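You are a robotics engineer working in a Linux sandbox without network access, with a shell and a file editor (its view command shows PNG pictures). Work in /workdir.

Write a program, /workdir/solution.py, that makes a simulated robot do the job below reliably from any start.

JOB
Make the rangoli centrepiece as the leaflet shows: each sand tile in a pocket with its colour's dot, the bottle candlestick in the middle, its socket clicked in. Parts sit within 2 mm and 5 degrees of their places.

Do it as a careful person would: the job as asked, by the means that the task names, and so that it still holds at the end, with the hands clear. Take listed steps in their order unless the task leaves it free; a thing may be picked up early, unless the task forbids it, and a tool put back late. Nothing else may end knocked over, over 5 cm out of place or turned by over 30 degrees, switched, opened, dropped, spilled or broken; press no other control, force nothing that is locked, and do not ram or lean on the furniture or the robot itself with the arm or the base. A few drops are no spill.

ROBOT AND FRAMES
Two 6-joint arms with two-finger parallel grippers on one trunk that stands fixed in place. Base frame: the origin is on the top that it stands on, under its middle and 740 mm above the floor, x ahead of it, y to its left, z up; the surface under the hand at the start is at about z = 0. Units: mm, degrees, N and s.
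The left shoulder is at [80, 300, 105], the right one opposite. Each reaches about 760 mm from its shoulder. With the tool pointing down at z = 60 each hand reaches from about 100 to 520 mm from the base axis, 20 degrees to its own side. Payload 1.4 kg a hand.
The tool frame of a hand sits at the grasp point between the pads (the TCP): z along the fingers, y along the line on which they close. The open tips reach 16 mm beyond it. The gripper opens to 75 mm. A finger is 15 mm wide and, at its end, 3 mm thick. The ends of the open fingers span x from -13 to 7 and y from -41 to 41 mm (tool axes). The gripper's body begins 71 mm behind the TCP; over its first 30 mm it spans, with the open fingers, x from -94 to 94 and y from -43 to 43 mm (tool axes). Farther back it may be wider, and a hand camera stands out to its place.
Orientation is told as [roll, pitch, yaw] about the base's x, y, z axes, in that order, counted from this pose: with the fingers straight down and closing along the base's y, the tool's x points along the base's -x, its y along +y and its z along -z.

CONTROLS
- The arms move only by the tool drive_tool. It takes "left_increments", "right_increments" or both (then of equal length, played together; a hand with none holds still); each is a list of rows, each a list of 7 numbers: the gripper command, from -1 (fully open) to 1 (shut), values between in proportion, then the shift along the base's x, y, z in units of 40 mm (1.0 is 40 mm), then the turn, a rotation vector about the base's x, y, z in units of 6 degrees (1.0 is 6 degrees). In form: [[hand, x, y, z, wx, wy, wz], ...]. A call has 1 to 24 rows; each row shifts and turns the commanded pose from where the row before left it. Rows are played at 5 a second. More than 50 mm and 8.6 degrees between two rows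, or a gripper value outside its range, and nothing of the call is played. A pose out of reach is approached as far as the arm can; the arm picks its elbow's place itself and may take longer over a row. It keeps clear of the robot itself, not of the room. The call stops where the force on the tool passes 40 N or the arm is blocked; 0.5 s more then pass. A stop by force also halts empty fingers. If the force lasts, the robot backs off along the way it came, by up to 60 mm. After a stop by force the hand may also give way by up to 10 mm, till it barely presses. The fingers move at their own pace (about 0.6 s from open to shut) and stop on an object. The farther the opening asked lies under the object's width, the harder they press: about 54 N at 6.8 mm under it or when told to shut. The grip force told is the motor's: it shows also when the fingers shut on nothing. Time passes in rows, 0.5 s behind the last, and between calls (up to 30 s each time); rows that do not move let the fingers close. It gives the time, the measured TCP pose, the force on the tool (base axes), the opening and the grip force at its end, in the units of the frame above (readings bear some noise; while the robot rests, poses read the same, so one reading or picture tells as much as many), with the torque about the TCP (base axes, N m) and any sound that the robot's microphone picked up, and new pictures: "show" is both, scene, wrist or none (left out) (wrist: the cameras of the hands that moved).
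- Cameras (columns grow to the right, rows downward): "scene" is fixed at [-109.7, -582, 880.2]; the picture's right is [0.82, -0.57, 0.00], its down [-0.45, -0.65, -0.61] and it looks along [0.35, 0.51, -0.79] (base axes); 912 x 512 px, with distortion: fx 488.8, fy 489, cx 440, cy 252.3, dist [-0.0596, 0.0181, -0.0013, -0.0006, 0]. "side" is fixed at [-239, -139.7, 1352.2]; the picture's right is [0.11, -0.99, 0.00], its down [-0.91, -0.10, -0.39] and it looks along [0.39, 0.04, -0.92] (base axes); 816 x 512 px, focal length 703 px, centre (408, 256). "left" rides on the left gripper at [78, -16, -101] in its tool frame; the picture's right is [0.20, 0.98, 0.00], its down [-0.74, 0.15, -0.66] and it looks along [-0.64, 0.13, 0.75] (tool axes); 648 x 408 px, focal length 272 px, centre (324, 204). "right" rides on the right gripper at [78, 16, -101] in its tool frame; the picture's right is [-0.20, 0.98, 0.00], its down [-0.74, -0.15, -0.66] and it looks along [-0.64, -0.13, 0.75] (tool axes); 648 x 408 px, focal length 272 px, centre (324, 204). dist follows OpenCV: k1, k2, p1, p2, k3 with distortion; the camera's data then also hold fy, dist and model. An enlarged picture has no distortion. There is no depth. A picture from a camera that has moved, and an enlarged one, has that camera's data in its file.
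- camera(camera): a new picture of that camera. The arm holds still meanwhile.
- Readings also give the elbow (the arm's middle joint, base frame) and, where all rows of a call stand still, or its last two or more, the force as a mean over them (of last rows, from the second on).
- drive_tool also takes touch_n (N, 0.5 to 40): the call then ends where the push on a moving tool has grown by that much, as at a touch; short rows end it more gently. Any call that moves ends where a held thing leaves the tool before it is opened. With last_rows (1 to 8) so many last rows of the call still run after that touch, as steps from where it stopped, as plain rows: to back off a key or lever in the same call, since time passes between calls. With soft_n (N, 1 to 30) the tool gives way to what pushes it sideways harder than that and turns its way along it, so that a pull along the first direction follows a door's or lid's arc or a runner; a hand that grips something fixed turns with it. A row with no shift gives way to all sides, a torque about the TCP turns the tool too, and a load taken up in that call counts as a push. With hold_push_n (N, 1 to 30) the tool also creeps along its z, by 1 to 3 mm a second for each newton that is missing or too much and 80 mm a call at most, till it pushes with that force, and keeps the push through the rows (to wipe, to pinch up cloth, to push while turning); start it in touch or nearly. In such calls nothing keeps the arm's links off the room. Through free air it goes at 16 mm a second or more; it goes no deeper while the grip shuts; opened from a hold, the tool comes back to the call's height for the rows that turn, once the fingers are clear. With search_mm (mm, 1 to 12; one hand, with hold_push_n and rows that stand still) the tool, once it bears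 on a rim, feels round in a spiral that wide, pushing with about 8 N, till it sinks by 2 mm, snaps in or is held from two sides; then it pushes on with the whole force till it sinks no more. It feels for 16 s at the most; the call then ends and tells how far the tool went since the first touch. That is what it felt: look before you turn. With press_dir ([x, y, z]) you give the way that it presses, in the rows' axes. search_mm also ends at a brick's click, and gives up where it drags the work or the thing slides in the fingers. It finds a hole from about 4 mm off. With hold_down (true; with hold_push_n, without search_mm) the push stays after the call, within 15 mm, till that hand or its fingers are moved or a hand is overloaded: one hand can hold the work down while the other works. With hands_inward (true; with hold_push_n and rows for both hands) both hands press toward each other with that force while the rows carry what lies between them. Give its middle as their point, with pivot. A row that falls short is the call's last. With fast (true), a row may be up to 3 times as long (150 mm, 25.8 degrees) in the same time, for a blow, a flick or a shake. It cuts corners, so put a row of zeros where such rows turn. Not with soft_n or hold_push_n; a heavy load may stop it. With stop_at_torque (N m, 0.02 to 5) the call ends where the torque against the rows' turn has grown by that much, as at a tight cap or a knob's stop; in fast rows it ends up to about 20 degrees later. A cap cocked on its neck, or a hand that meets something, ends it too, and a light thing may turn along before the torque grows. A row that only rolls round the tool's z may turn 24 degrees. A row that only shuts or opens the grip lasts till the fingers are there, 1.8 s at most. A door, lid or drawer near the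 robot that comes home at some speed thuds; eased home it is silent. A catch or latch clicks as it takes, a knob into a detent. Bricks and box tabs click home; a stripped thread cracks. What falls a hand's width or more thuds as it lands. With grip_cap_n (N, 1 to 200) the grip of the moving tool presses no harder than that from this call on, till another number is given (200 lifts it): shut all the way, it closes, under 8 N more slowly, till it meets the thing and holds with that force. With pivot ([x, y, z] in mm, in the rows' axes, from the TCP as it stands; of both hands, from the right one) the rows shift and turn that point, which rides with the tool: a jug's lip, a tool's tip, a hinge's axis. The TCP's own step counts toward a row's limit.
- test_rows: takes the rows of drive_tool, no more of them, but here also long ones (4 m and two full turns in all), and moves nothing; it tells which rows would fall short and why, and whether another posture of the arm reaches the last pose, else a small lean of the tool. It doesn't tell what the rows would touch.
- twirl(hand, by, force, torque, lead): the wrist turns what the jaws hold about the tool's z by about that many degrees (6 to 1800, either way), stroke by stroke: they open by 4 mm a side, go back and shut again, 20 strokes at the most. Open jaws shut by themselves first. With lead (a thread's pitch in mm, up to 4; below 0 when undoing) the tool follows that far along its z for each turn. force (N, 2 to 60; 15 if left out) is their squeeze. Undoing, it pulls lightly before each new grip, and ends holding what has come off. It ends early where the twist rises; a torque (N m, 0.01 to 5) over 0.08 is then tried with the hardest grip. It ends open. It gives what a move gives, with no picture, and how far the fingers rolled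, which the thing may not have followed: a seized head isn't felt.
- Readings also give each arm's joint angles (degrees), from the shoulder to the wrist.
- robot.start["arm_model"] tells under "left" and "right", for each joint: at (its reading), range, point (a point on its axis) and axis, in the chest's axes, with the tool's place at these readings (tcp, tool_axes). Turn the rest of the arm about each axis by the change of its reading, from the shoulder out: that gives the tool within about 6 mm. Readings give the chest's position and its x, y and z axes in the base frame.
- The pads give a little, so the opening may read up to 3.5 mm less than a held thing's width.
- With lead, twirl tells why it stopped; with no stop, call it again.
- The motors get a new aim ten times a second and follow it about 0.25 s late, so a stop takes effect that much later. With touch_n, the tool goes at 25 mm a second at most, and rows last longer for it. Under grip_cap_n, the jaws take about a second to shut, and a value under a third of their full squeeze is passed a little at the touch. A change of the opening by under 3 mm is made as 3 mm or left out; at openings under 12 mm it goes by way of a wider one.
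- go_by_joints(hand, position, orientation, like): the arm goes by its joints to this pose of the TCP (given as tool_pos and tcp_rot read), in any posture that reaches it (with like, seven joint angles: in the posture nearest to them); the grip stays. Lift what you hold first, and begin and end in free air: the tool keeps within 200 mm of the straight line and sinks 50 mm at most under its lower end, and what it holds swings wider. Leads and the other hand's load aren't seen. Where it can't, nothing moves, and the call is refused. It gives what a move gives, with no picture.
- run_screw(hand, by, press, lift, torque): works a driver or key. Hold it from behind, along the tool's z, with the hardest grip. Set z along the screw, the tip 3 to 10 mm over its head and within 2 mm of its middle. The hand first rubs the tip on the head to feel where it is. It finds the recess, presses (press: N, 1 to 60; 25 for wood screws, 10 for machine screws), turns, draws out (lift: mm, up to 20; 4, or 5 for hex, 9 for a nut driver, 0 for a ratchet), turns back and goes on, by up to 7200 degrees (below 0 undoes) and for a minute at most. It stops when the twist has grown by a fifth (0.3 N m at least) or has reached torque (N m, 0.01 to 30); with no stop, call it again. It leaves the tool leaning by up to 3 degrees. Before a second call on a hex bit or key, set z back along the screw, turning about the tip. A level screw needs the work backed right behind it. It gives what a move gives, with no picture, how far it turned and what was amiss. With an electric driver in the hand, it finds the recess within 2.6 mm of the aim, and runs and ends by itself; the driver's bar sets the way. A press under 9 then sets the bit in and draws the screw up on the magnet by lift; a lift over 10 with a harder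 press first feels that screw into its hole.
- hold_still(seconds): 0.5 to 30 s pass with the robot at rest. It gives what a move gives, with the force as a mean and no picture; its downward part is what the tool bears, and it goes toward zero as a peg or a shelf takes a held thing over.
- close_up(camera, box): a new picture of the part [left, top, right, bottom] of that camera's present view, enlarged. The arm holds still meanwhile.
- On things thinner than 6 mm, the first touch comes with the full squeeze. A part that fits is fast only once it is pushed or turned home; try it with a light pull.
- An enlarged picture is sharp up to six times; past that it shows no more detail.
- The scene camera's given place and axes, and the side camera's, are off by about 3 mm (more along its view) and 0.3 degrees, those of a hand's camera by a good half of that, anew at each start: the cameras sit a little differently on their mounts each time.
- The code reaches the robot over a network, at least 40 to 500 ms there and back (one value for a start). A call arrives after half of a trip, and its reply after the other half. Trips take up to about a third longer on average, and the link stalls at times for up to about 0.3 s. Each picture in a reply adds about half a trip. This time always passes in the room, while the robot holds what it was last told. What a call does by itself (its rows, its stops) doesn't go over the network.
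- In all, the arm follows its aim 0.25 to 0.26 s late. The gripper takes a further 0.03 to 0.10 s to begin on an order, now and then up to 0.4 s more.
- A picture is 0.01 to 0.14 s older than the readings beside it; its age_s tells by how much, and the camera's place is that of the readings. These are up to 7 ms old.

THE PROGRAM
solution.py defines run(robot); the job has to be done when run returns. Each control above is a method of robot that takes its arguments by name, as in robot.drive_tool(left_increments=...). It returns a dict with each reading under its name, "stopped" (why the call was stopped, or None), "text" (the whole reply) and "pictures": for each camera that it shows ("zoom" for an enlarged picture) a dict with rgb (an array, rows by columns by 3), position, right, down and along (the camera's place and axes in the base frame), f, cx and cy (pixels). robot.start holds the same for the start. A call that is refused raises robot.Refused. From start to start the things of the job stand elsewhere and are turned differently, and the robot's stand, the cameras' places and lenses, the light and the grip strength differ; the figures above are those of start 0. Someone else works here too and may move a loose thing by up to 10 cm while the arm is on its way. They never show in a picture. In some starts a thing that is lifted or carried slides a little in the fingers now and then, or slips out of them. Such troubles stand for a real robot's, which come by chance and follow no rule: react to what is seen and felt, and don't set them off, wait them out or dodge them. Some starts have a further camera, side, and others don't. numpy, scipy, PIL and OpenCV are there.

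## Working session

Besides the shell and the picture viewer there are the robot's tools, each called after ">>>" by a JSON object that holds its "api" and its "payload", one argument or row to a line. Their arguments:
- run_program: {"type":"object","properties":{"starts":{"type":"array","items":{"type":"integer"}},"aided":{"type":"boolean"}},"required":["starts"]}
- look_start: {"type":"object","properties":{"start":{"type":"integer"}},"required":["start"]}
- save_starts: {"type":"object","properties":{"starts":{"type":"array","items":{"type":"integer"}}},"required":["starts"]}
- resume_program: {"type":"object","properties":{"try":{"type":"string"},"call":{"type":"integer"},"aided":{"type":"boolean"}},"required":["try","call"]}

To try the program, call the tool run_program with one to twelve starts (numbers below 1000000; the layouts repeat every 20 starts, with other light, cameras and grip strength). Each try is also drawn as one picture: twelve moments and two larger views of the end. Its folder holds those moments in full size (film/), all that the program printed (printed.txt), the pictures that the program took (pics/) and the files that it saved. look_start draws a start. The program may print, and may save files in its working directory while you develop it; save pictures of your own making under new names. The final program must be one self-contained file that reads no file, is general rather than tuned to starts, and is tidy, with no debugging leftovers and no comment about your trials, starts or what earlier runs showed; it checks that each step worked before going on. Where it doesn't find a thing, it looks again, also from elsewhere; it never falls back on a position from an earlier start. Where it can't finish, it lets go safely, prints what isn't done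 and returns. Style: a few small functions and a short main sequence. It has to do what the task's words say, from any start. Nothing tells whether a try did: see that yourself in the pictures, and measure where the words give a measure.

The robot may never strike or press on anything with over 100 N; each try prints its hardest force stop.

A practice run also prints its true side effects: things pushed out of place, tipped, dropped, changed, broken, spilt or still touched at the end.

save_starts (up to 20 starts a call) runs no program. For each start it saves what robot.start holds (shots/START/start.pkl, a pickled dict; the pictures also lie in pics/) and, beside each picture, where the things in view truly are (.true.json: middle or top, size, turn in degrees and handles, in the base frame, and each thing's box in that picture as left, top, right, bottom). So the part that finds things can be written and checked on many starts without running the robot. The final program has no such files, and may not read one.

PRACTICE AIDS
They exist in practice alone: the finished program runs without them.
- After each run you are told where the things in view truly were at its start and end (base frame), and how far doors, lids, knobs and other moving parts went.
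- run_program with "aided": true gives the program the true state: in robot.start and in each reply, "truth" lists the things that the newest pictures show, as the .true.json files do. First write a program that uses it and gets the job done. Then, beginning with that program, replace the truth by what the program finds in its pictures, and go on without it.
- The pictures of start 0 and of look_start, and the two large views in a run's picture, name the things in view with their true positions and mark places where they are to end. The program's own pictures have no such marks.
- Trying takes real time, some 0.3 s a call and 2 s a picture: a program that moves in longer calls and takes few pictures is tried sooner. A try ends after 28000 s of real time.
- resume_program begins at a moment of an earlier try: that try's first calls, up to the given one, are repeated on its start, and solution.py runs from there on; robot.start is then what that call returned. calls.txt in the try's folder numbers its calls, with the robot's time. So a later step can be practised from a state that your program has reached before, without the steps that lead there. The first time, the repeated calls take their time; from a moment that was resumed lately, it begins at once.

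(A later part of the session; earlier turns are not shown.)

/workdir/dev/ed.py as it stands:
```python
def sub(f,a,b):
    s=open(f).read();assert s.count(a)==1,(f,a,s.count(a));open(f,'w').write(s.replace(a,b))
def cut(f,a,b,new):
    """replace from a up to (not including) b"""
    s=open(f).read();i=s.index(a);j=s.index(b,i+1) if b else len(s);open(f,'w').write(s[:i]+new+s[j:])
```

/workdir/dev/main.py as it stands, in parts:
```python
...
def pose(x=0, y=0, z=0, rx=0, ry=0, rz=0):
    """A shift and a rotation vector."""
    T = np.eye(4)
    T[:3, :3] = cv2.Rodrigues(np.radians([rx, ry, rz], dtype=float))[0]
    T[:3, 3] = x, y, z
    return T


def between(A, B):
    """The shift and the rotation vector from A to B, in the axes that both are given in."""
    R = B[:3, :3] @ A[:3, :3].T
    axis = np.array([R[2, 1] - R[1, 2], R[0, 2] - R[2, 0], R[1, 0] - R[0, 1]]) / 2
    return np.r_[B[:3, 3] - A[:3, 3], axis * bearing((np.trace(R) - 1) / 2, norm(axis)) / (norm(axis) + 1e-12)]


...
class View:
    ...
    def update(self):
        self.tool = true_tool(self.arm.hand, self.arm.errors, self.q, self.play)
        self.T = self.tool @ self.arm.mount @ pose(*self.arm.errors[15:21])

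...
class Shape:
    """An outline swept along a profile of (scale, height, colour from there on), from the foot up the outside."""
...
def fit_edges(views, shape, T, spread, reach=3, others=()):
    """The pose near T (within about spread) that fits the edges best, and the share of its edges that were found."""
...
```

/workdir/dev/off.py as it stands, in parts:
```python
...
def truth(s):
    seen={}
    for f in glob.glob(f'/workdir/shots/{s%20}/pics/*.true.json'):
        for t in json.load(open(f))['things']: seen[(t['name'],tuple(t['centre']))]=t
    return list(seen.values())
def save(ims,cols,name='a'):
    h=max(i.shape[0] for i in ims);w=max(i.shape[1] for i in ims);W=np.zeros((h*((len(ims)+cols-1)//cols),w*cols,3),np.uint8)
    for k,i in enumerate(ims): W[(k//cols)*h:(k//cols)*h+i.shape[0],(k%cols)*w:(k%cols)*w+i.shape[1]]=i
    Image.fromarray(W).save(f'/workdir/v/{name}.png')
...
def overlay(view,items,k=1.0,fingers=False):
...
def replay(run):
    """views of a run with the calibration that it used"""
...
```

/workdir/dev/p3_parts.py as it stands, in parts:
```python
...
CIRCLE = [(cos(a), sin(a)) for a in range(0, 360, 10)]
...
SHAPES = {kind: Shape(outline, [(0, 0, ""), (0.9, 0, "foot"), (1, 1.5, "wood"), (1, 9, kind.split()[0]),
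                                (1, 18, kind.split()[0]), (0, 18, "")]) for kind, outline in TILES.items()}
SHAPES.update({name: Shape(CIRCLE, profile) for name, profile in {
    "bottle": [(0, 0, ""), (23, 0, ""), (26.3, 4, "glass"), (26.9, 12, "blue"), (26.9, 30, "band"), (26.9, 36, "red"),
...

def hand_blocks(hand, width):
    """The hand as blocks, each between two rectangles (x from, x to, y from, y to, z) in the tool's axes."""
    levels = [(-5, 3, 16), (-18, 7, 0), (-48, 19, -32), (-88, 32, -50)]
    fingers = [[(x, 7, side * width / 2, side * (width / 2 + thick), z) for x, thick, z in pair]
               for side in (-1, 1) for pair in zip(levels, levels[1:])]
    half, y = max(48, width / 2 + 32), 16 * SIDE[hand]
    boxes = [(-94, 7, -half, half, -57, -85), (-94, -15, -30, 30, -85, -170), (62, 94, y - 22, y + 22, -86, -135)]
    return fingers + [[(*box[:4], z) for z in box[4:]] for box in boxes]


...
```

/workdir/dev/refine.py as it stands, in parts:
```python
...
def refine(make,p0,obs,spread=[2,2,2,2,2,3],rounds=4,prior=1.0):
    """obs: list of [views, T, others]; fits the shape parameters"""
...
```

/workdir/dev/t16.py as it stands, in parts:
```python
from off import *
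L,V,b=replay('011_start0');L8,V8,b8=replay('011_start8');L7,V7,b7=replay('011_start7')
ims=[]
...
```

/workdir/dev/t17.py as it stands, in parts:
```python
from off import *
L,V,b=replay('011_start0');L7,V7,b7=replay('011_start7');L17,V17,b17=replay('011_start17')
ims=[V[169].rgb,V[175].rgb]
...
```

View /workdir/v/a.png

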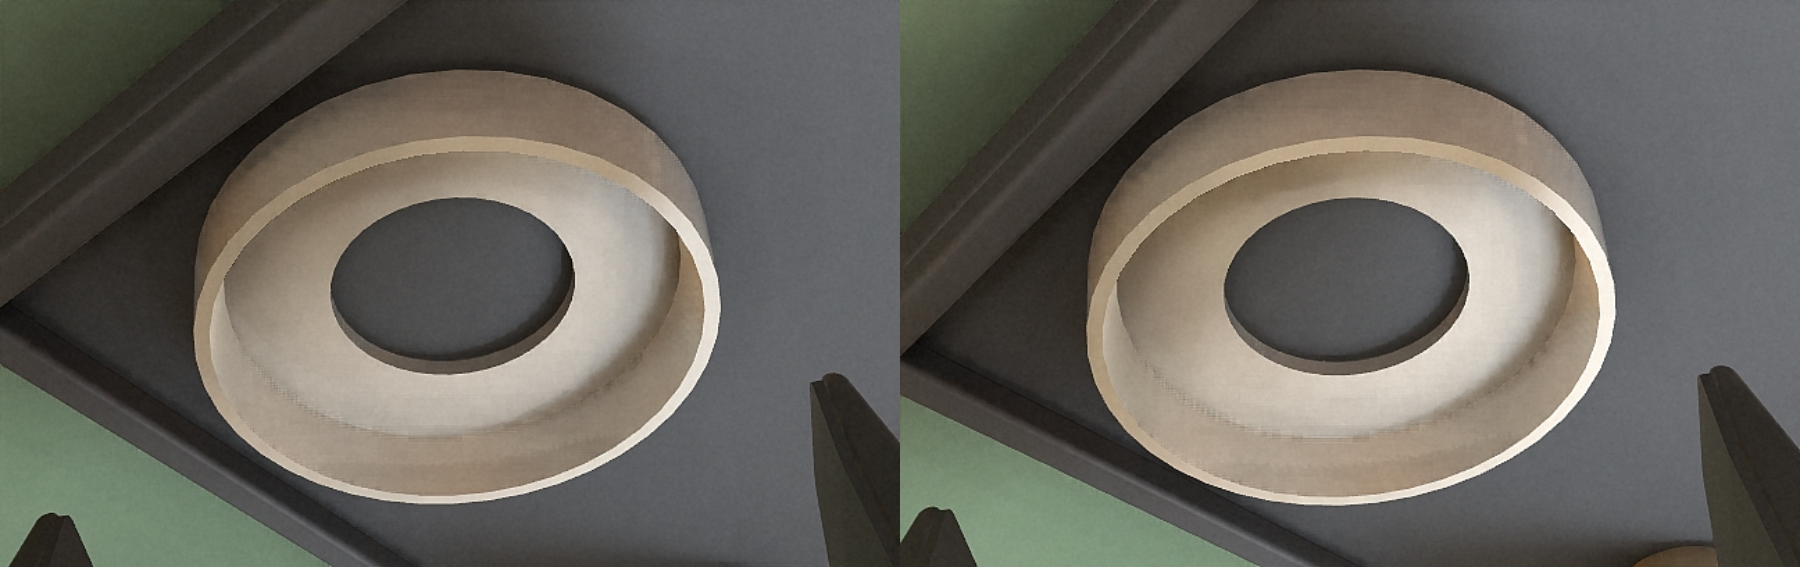

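```bash
cd /workdir/dev; cat > t18.py <<'E'
from refine import *
print({t['name']:t['size'] for t in truth(0)})
L,V,b=replay('011_start0');L7,V7,b7=replay('011_start7');L17,V17,b17=replay('011_start17');L8,V8,b8=replay('011_start8')
def dish(p):
    R,H,w,f,h,R0=p
    return Shape(CIRCLE,[(h,0,''),(R0,0,''),(R,H,'white'),(R-w,H,'white'),(R0-w,f,'white'),(h,f,''),(h,0,''),(R0,0,'')])
obs=[[[V[n]],pose(223,-479,6)] for n in(169,175)]+[[[V7[n]],pose(269,-581,7)] for n in (256,262)]+[[[V17[n]],pose(194,-256,6)] for n in(189,195)]
p0=[27.5,12,1.5,2,13.8,27.5]
for o in obs: o[1]=fit_edges(o[0],dish(p0),o[1],[4,4,3,1,1,1],6)[0]
p=refine(dish,p0,obs,rounds=5)
print([F(o[1][:3,3],1) for o in obs])
save([overlay(o[0][0],[(dish(p),o[1])],620/o[0][0].rgb.shape[1]) for o in obs],3)
E
python t18.py
```

```text
{'rangoli slate': [248.0, 248.0, 20.0], 'red petal tile': [56.0, 30.0, 18.0], 'yellow petal tile': [56.0, 30.0, 18.0], 'blue diamond tile': [40.0, 24.0, 18.0], 'white diamond tile': [40.0, 24.0, 18.0], 'striped stubby bottle': [54.0, 54.0, 150.0], 'orange neck ring': [46.0, 46.0, 12.0], 'drip dish': [56.0, 56.0, 11.0]}
[27.53 10.99  1.17  0.97 13.49 27.24] [0.58 0.46]
[27.77 10.18  1.49  0.25 13.24 27.38] [0.6  0.29]
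[27.97  9.73  1.73 -0.06 13.17 27.56] [0.76 0.16]
[28.01  9.36  1.77 -0.49 13.14 27.75] [0.72 0.11]
[28.02  9.2   1.77 -0.63 13.11 27.85] [0.73 0.11]
sd [0.13 0.06 0.02 0.05 0.06 0.13]
[[223.8, -480.1, 7.9], [224.4, -479.3, 8.1], [270.1, -581.7, 9.6], [270.6, -580.4, 9.5], [194.0, -256.6, 7.3], [191.5, -257.1, 7.9]]
```

View /workdir/v/a.png

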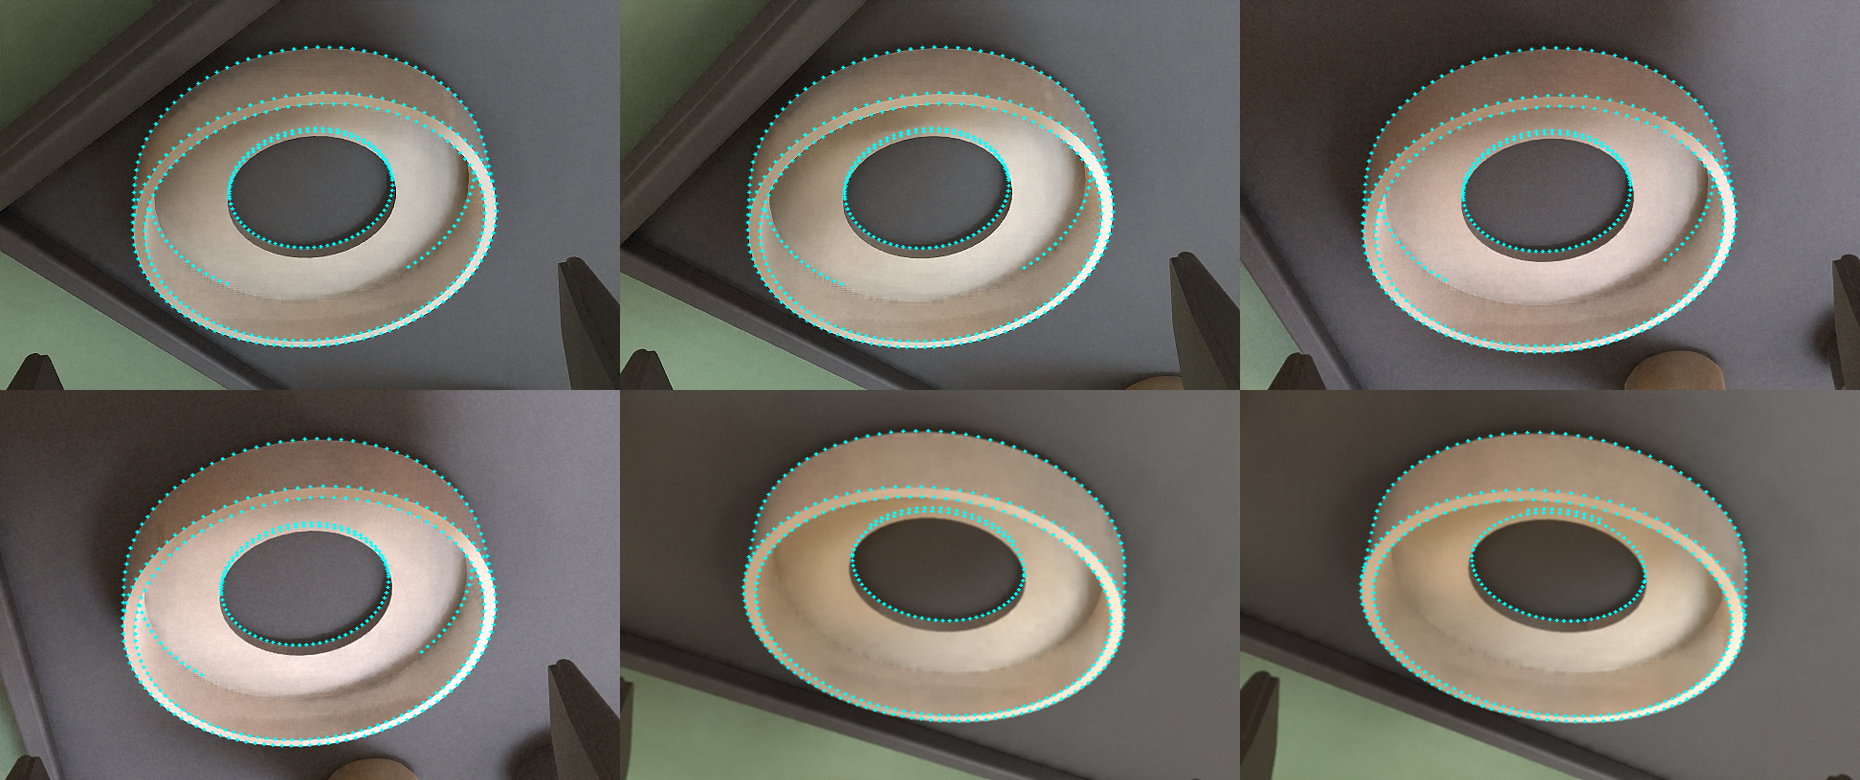

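```bash
cd /workdir/dev; cat > t18.py <<'E'
from refine import *
L,V,b=replay('011_start0');L7,V7,b7=replay('011_start7');L17,V17,b17=replay('011_start17');L8,V8,b8=replay('011_start8')
def dish(p):
    c,w,f,h,d=p;R=28;H=11
    return Shape(CIRCLE,[(h+2,0,''),(R-2.5,0,''),(R,c,''),(R,H,'white'),(R-w,H,'white'),(R-w,f,'white'),(h,f,''),(h,d,''),(h+2,0,''),(R-2.5,0,'')])
obs=[[[V[n]],pose(224,-480,6)] for n in(169,175)]+[[[V7[n]],pose(270,-581,7)] for n in (256,262)]+[[[V17[n]],pose(193,-256,6)] for n in(189,195)]
p0=[1.8,1.8,3,13.8,1]
for o in obs: o[1]=fit_edges(o[0],dish(p0),o[1],[4,4,3,1,1,1],6)[0]
p=refine(dish,p0,obs,rounds=5)
print([F(o[1][:3,3],1) for o in obs])
ims=[overlay(o[0][0],[(dish(p),o[1])],620/o[0][0].rgb.shape[1]) for o in obs[::2]]
def ring(p):
    a,b_,h,c,d,e=p;R=23;H=12
    return Shape(CIRCLE,[(h+e,0,''),(R-2,0,''),(R,a,''),(R,H-b_,'orange'),(R-b_,H,'x'),(h+c,H,'orange'),(h,H-c,'x'),(h,d,''),(h+e,0,''),(R-2,0,'')])
obs=[[[V[121]],pose(488,-482,0)],[[V[127]],pose(488,-482,0)],[[V[138]],pose(238,-96,172)],[[V7[122]],pose(251,-481,6)],[[V17[118]],pose(464,-201,0)],[[V8[120]],pose(250,-460,5)]]
p0=[1.5,1.5,15,1,1.5,1.5]
for o in obs: o[1]=fit_edges(o[0],ring(p0),o[1],[4,4,3,1,1,1],6)[0]
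p=refine(ring,p0,obs,rounds=5)
print([F(o[1][:3,3],1) for o in obs])
ims+=[overlay(o[0][0],[(ring(p),o[1])],620/o[0][0].rgb.shape[1]) for o in obs]
save(ims,3)
E
python t18.py
```

```text
[ 1.67  1.45  2.62 13.42  1.35] [0.75 0.33]
[ 1.85  1.66  2.8  13.37  1.04] [0.82 0.16]
[ 1.94  1.72  2.96 13.37  0.93] [0.84 0.08]
[ 1.95  1.72  2.98 13.37  0.93] [0.84 0.06]
[ 1.95  1.72  2.98 13.37  0.93] [0.84 0.05]
sd [0.03 0.01 0.02 0.01 0.03]
[[224.0, -480.2, 6.1], [224.5, -479.4, 6.3], [270.2, -581.7, 7.8], [270.8, -580.4, 7.6], [194.1, -256.8, 5.5], [191.6, -257.3, 6.1]]
[ 1.63  1.7  15.35  0.93  1.    1.16] [0.87 0.24]
[ 1.55  1.82 15.33  1.22  0.85  1.08] [0.94 0.16]
[ 1.52  1.82 15.34  1.33  0.81  1.15] [1.   0.09]
[ 1.48  1.81 15.37  1.39  0.77  1.12] [0.99 0.08]
[ 1.47  1.8  15.39  1.41  0.75  1.11] [0.99 0.07]
sd [0.03 0.01 0.01 0.01 0.03 0.13]
[[488.4, -482.5, 0.8], [488.4, -481.9, 1.3], [237.9, -96.6, 175.2], [251.1, -481.8, 8.4], [465.1, -200.5, 1.8], [249.9, -460.2, 6.9]]
```

View /workdir/v/a.png

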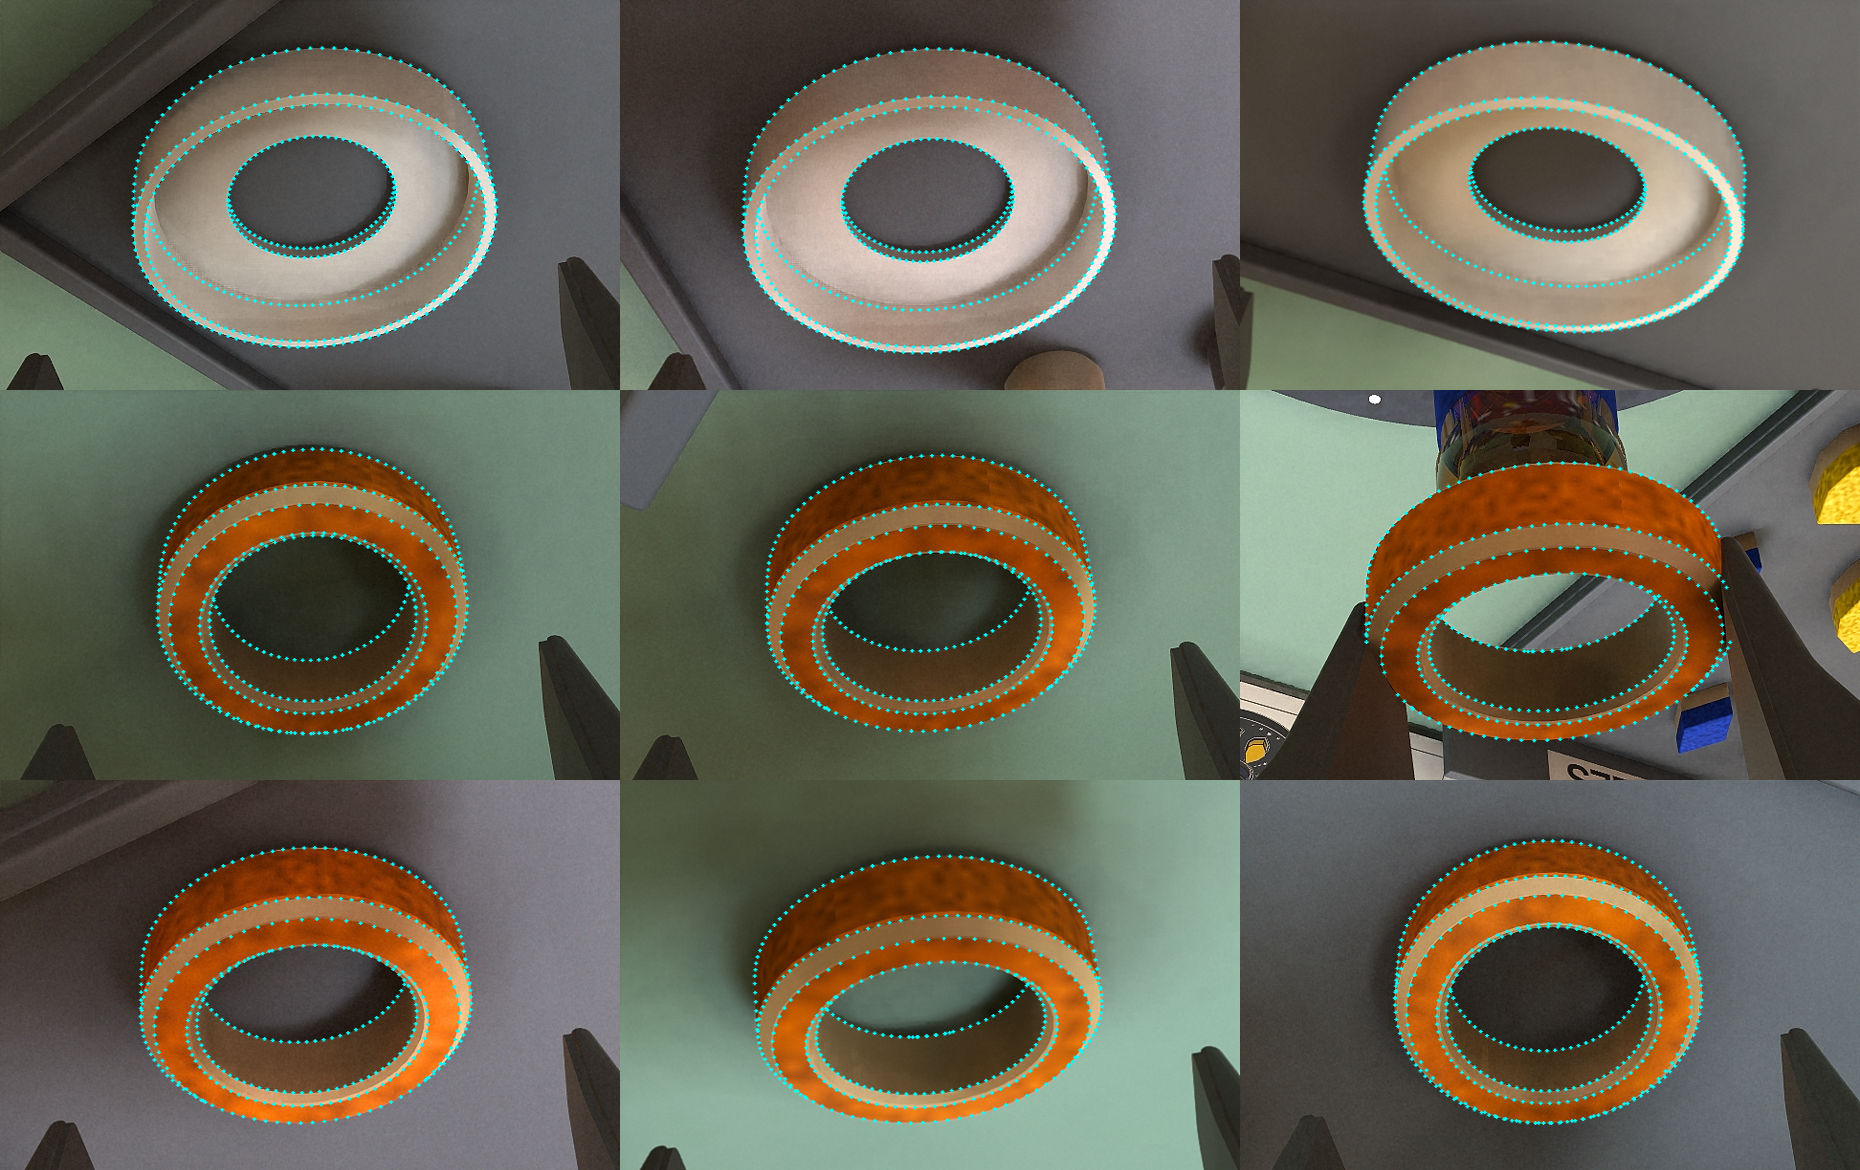

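```bash
cd /workdir/dev; cat > t19.py <<'E'
from refine import *
L,V,b=replay('011_start0');L7,V7,b7=replay('011_start7');L17,V17,b17=replay('011_start17');L8,V8,b8=replay('011_start8')
vs=[V[148],V[156],V[166],V7[146],V7[241],V17[157],V17[167],V7[253],V17[184]]
save([cv2.resize(v.rgb,(620,390),interpolation=cv2.INTER_AREA) for v in vs],3)
E
python t19.py
```

```text
(no output)
```

View /workdir/v/a.png

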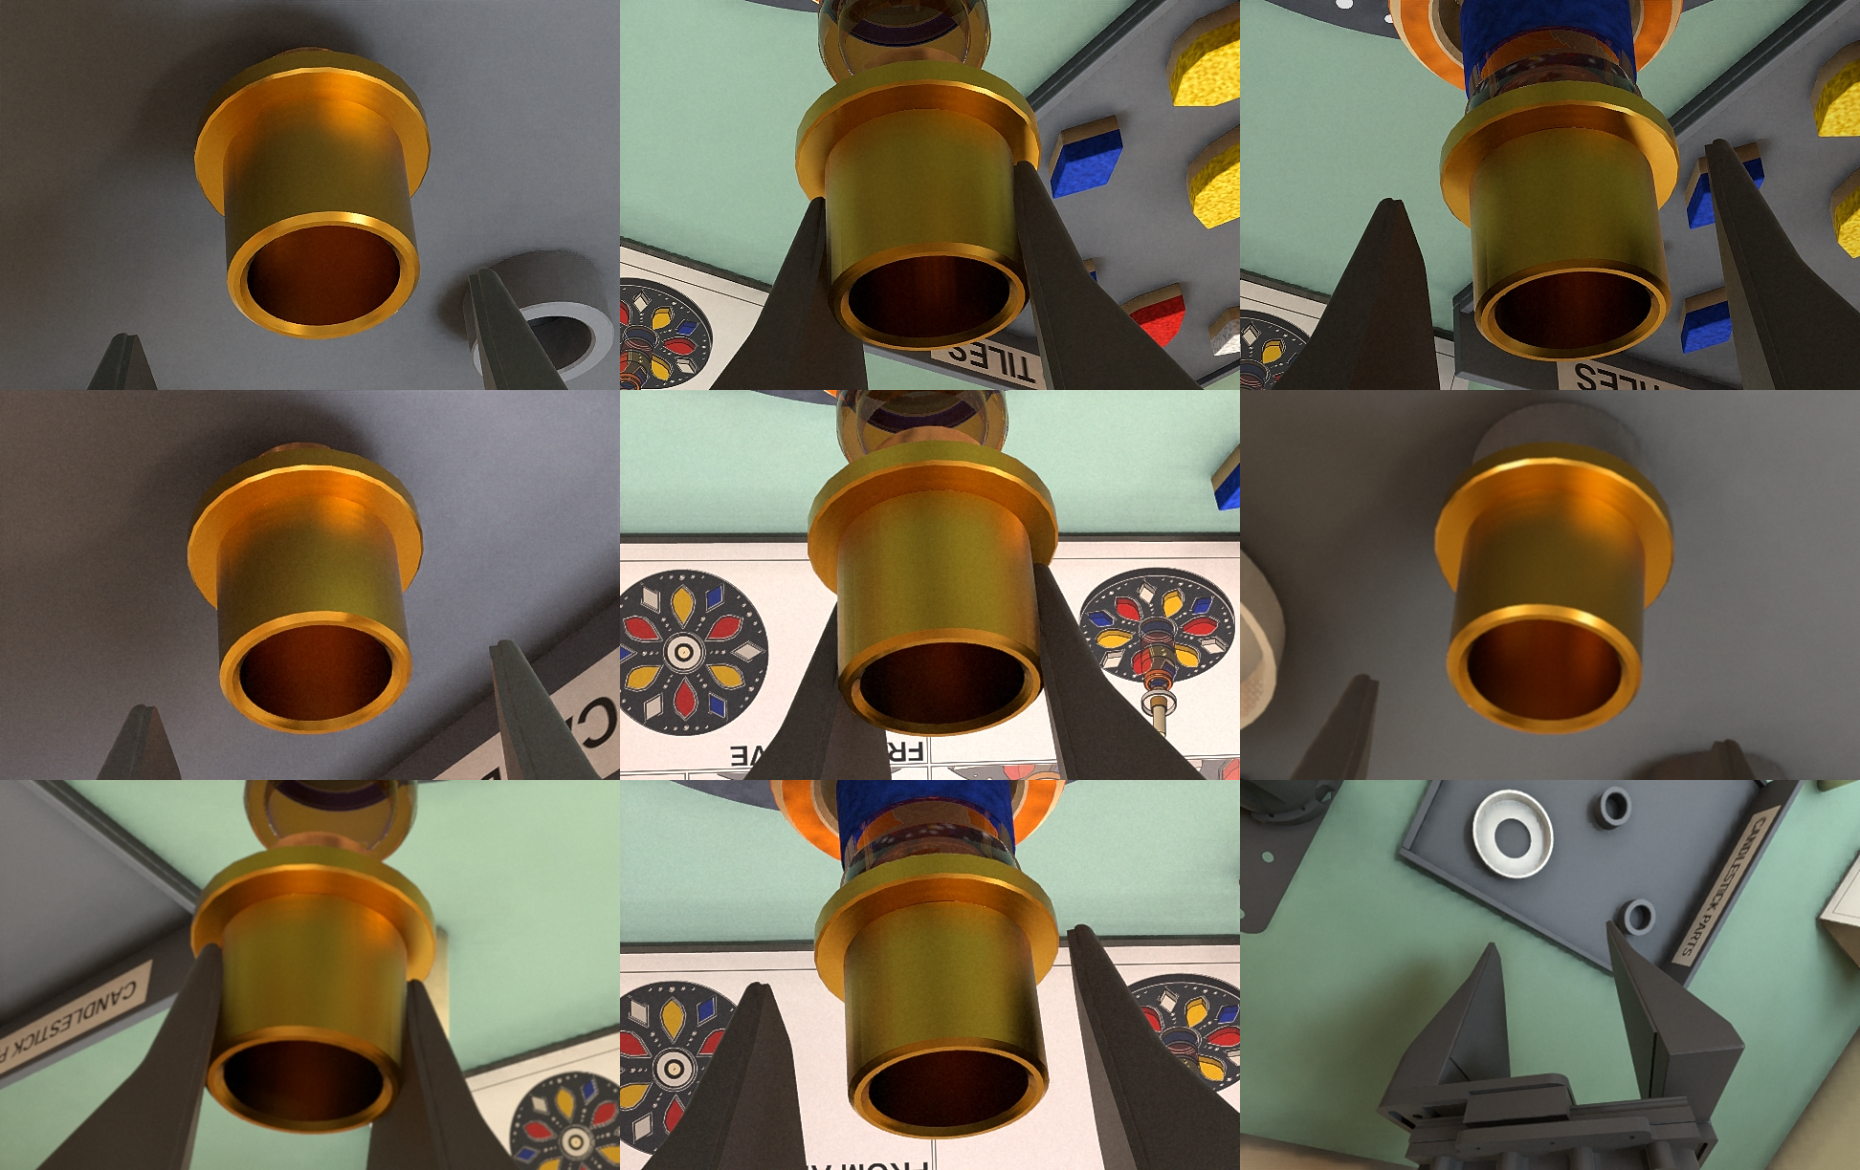

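```bash
cd /workdir/dev; cat > t19.py <<'E'
from refine import *
L,V,b=replay('011_start0');L7,V7,b7=replay('011_start7');L17,V17,b17=replay('011_start17');L8,V8,b8=replay('011_start8')
def sock(p):
    Fr,z0,z1,co,ri,ci,cf=p;R=13;H=38
    return Shape(CIRCLE,[(0,z0,''),(Fr,z0,'b'),(Fr,z1-cf,'brass'),(Fr-cf,z1,'brass'),(R,z1,'brass'),(R,H-co,'brass'),(R-co,H,'brass'),(ri+ci,H,'brass'),(ri,H-ci,''),(ri,18,''),(0,18,'')])
S0,S7,S17=b.slate[:2,3],b7.slate[:2,3],b17.slate[:2,3]
obs=[[[V[148]],pose(222,-367,5)],[[V[156]],pose(*S0,172)],[[V[166]],pose(*S0,152)],[[V7[146]],pose(386,-461,6)],[[V7[241]],pose(*S7,172)],[[V17[157]],pose(247,-196,5)],[[V17[167]],pose(*S17,172)],[[V7[253]],pose(*S7,152)],[[V17[179]],pose(*S17,152)]]
p0=[17,14,17,1,10.4,.8,.5]
for o in obs: o[1]=fit_edges(o[0],sock(p0),o[1],[4,4,4,1,1,1],7)[0]
p=refine(sock,p0,obs,rounds=6)
print([F(between(np.eye(4),o[1])[:5],1) for o in obs],S0,S7,S17)
ims=[overlay(o[0][0],[(sock(p),o[1])],620/o[0][0].rgb.shape[1]) for o in obs]
save(ims,3)
E
python t19.py
```

```text
[17.13 12.73 16.04  0.78 10.65  0.89  0.14] [0.75 0.3 ]
[17.09 12.08 15.75  0.89 10.53  1.19  0.08] [0.83 0.2 ]
[17.03 11.96 15.71  0.97 10.44  1.23  0.07] [0.83 0.15]
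[16.97 11.87 15.72  1.06 10.37  1.24  0.05] [0.84 0.14]
[16.93 11.78 15.77  1.16 10.36  1.27  0.04] [0.84 0.13]
[16.91 11.75 15.83  1.24 10.36  1.32  0.05] [0.85 0.13]
sd [0.01 0.04 0.03 0.01 0.02 0.02 0.01]
[[221.0, -366.1, 6.1, 0.4, 0.2], [236.2, -97.2, 172.1, -0.3, 0.3], [238.0, -95.2, 151.9, -0.3, 0.1], [385.8, -462.6, 6.2, -0.1, 0.1], [330.5, -221.4, 173.3, 0.8, 1.8], [246.2, -196.9, 5.6, -0.1, 0.3], [234.6, 86.7, 173.0, -0.3, 0.3], [334.6, -221.0, 152.4, -0.1, 0.5], [235.5, 87.7, 151.6, 0.2, 0.2]] [237.51 -96.11] [ 333.14 -220.67] [233.52  87.62]
```

View /workdir/v/a.png

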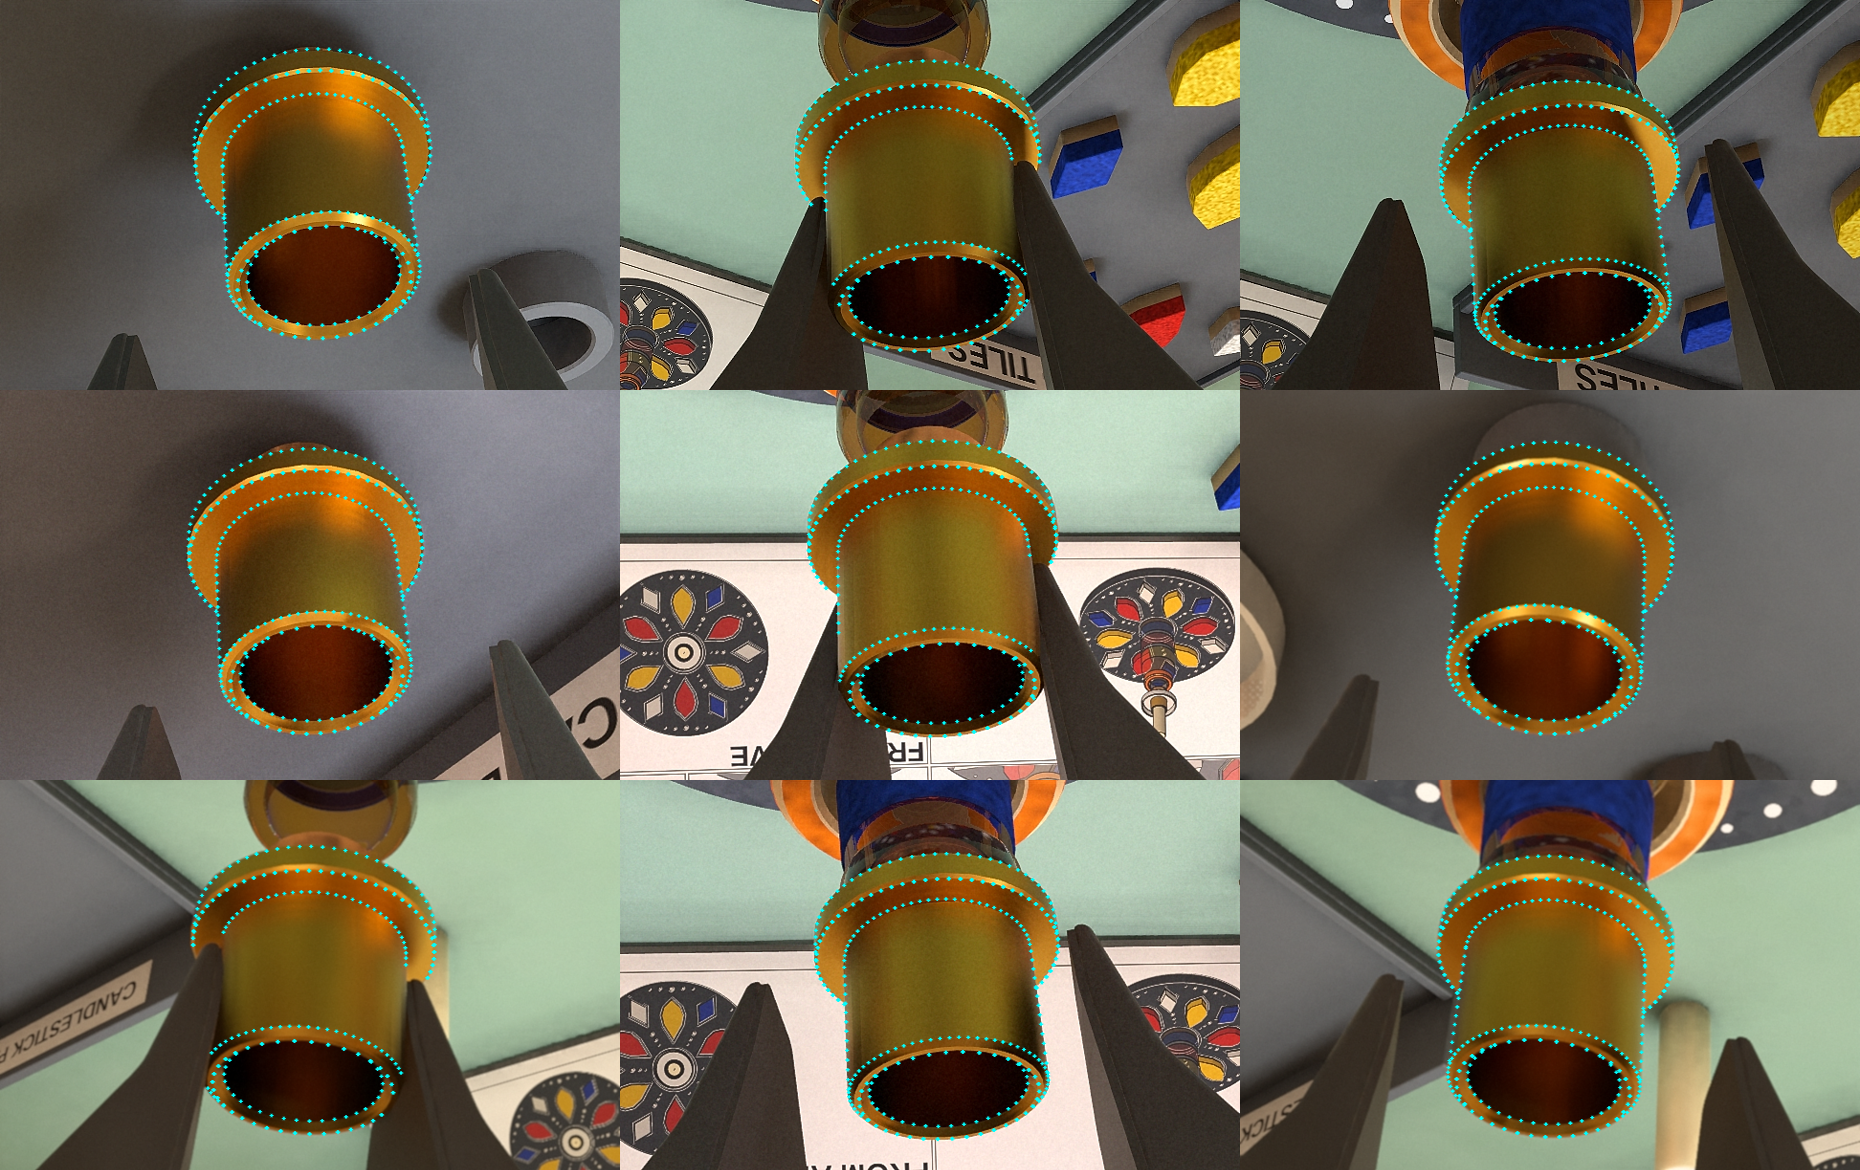

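```bash
cd /workdir/dev; python - <<'E'
from ed import *
cut('p3_parts.py','SHAPES.update({name','def hand_blocks','''PROFILES = {
    "bottle": [(0, 0, ""), (23, 0, ""), (26.3, 4, "glass"), (26.9, 12, "blue"), (26.9, 30, "band"), (26.9, 36, "red"),
               (26.9, 58, "band"), (26.9, 64, "yellow brass"), (26.9, 86, "brass orange"), (24, 99, "brass orange"), (19.7, 105.5, ""),
               (14.3, 110.5, ""), (12.8, 115, "glass"), (13.2, 122, "blue"), (13, 136, "glass"), (12.1, 137.5, ""),
               (13.5, 144, ""), (12.6, 150, ""), (9.5, 150, ""), (9.5, 125, "")],
    "ring": [(16.6, 0, ""), (21, 0, ""), (23.2, 1.5, "orange"), (23.2, 10.3, "wood"), (21.4, 12.1, "orange"),
             (16.9, 12.1, "wood"), (15.5, 10.7, ""), (15.5, 0.8, ""), (16.6, 0, ""), (21, 0, "")],
    "socket": [(0, 0, ""), (7.5, 0, ""), (8.7, 3, ""), (8.7, 12, ""), (17, 12, "brass"), (17, 16, "brass"),
               (13, 16, "brass"), (13, 36.8, "brass"), (11.7, 38, "brass"), (10.4, 36.8, ""), (10.4, 18, ""), (0, 18, "")],
    "dish": [(15, 0, ""), (25.5, 0, ""), (28, 2, ""), (28, 11, "white"), (26.3, 11, "white"), (26.3, 3, "white"),
             (13.4, 3, ""), (13.4, 1, ""), (15, 0, ""), (25.5, 0, "")],
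    "candle": [(0, 0, ""), (10, 0, ""), (10, 12, "cream white"), (10, 75, "cream white"), (0, 75, "")]}
SHAPES.update({name: Shape(CIRCLE, profile) for name, profile in PROFILES.items()})


''')
E
cat > t20.py <<'E'
from refine import *
L,V,b=replay('011_start0');L7,V7,b7=replay('011_start7');L17,V17,b17=replay('011_start17')
S0,S7,S17=b.slate[:2,3],b7.slate[:2,3],b17.slate[:2,3]
obs=[[V[94],pose(343,-361,5)],[V[105],pose(*S0,28)],[V[116],pose(*S0,14)],[V[137],pose(*S0,14)],[V[155],pose(*S0,14)],[V17[166],pose(*S17,14)]]
ims=[]
for v,T in obs:
    T,s=fit_edges([v],SHAPES['bottle'],T,[4,4,3,.7,.7,.1],6);print(F(between(np.eye(4),T)),s,v.rgb.shape)
    ims.append(overlay(v,[(SHAPES['bottle'],T)],930/v.rgb.shape[1])[:,155:775])
save(ims,3)
E
python t20.py
```

```text
[342.39, -361.07, 5.13, 0.11, 0.21, -0.04] 0.9033674963396779 (408, 648, 3)
[236.48, -97.73, 28.64, 0.05, 0.61, 0.03] 0.9410876132930514 (408, 648, 3)
[237.86, -96.49, 13.72, -0.1, 0.19, 0.07] 0.9383259911894273 (408, 648, 3)
[237.86, -97.24, 13.79, -0.3, 0.46, 0.0] 0.8373382624768947 (408, 648, 3)
[237.53, -96.68, 13.76, -0.2, 0.27, 0.01] 0.8201754385964912 (408, 648, 3)
[235.34, 88.55, 11.64, 0.56, -0.06, 0.03] 0.591324200913242 (408, 648, 3)
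```

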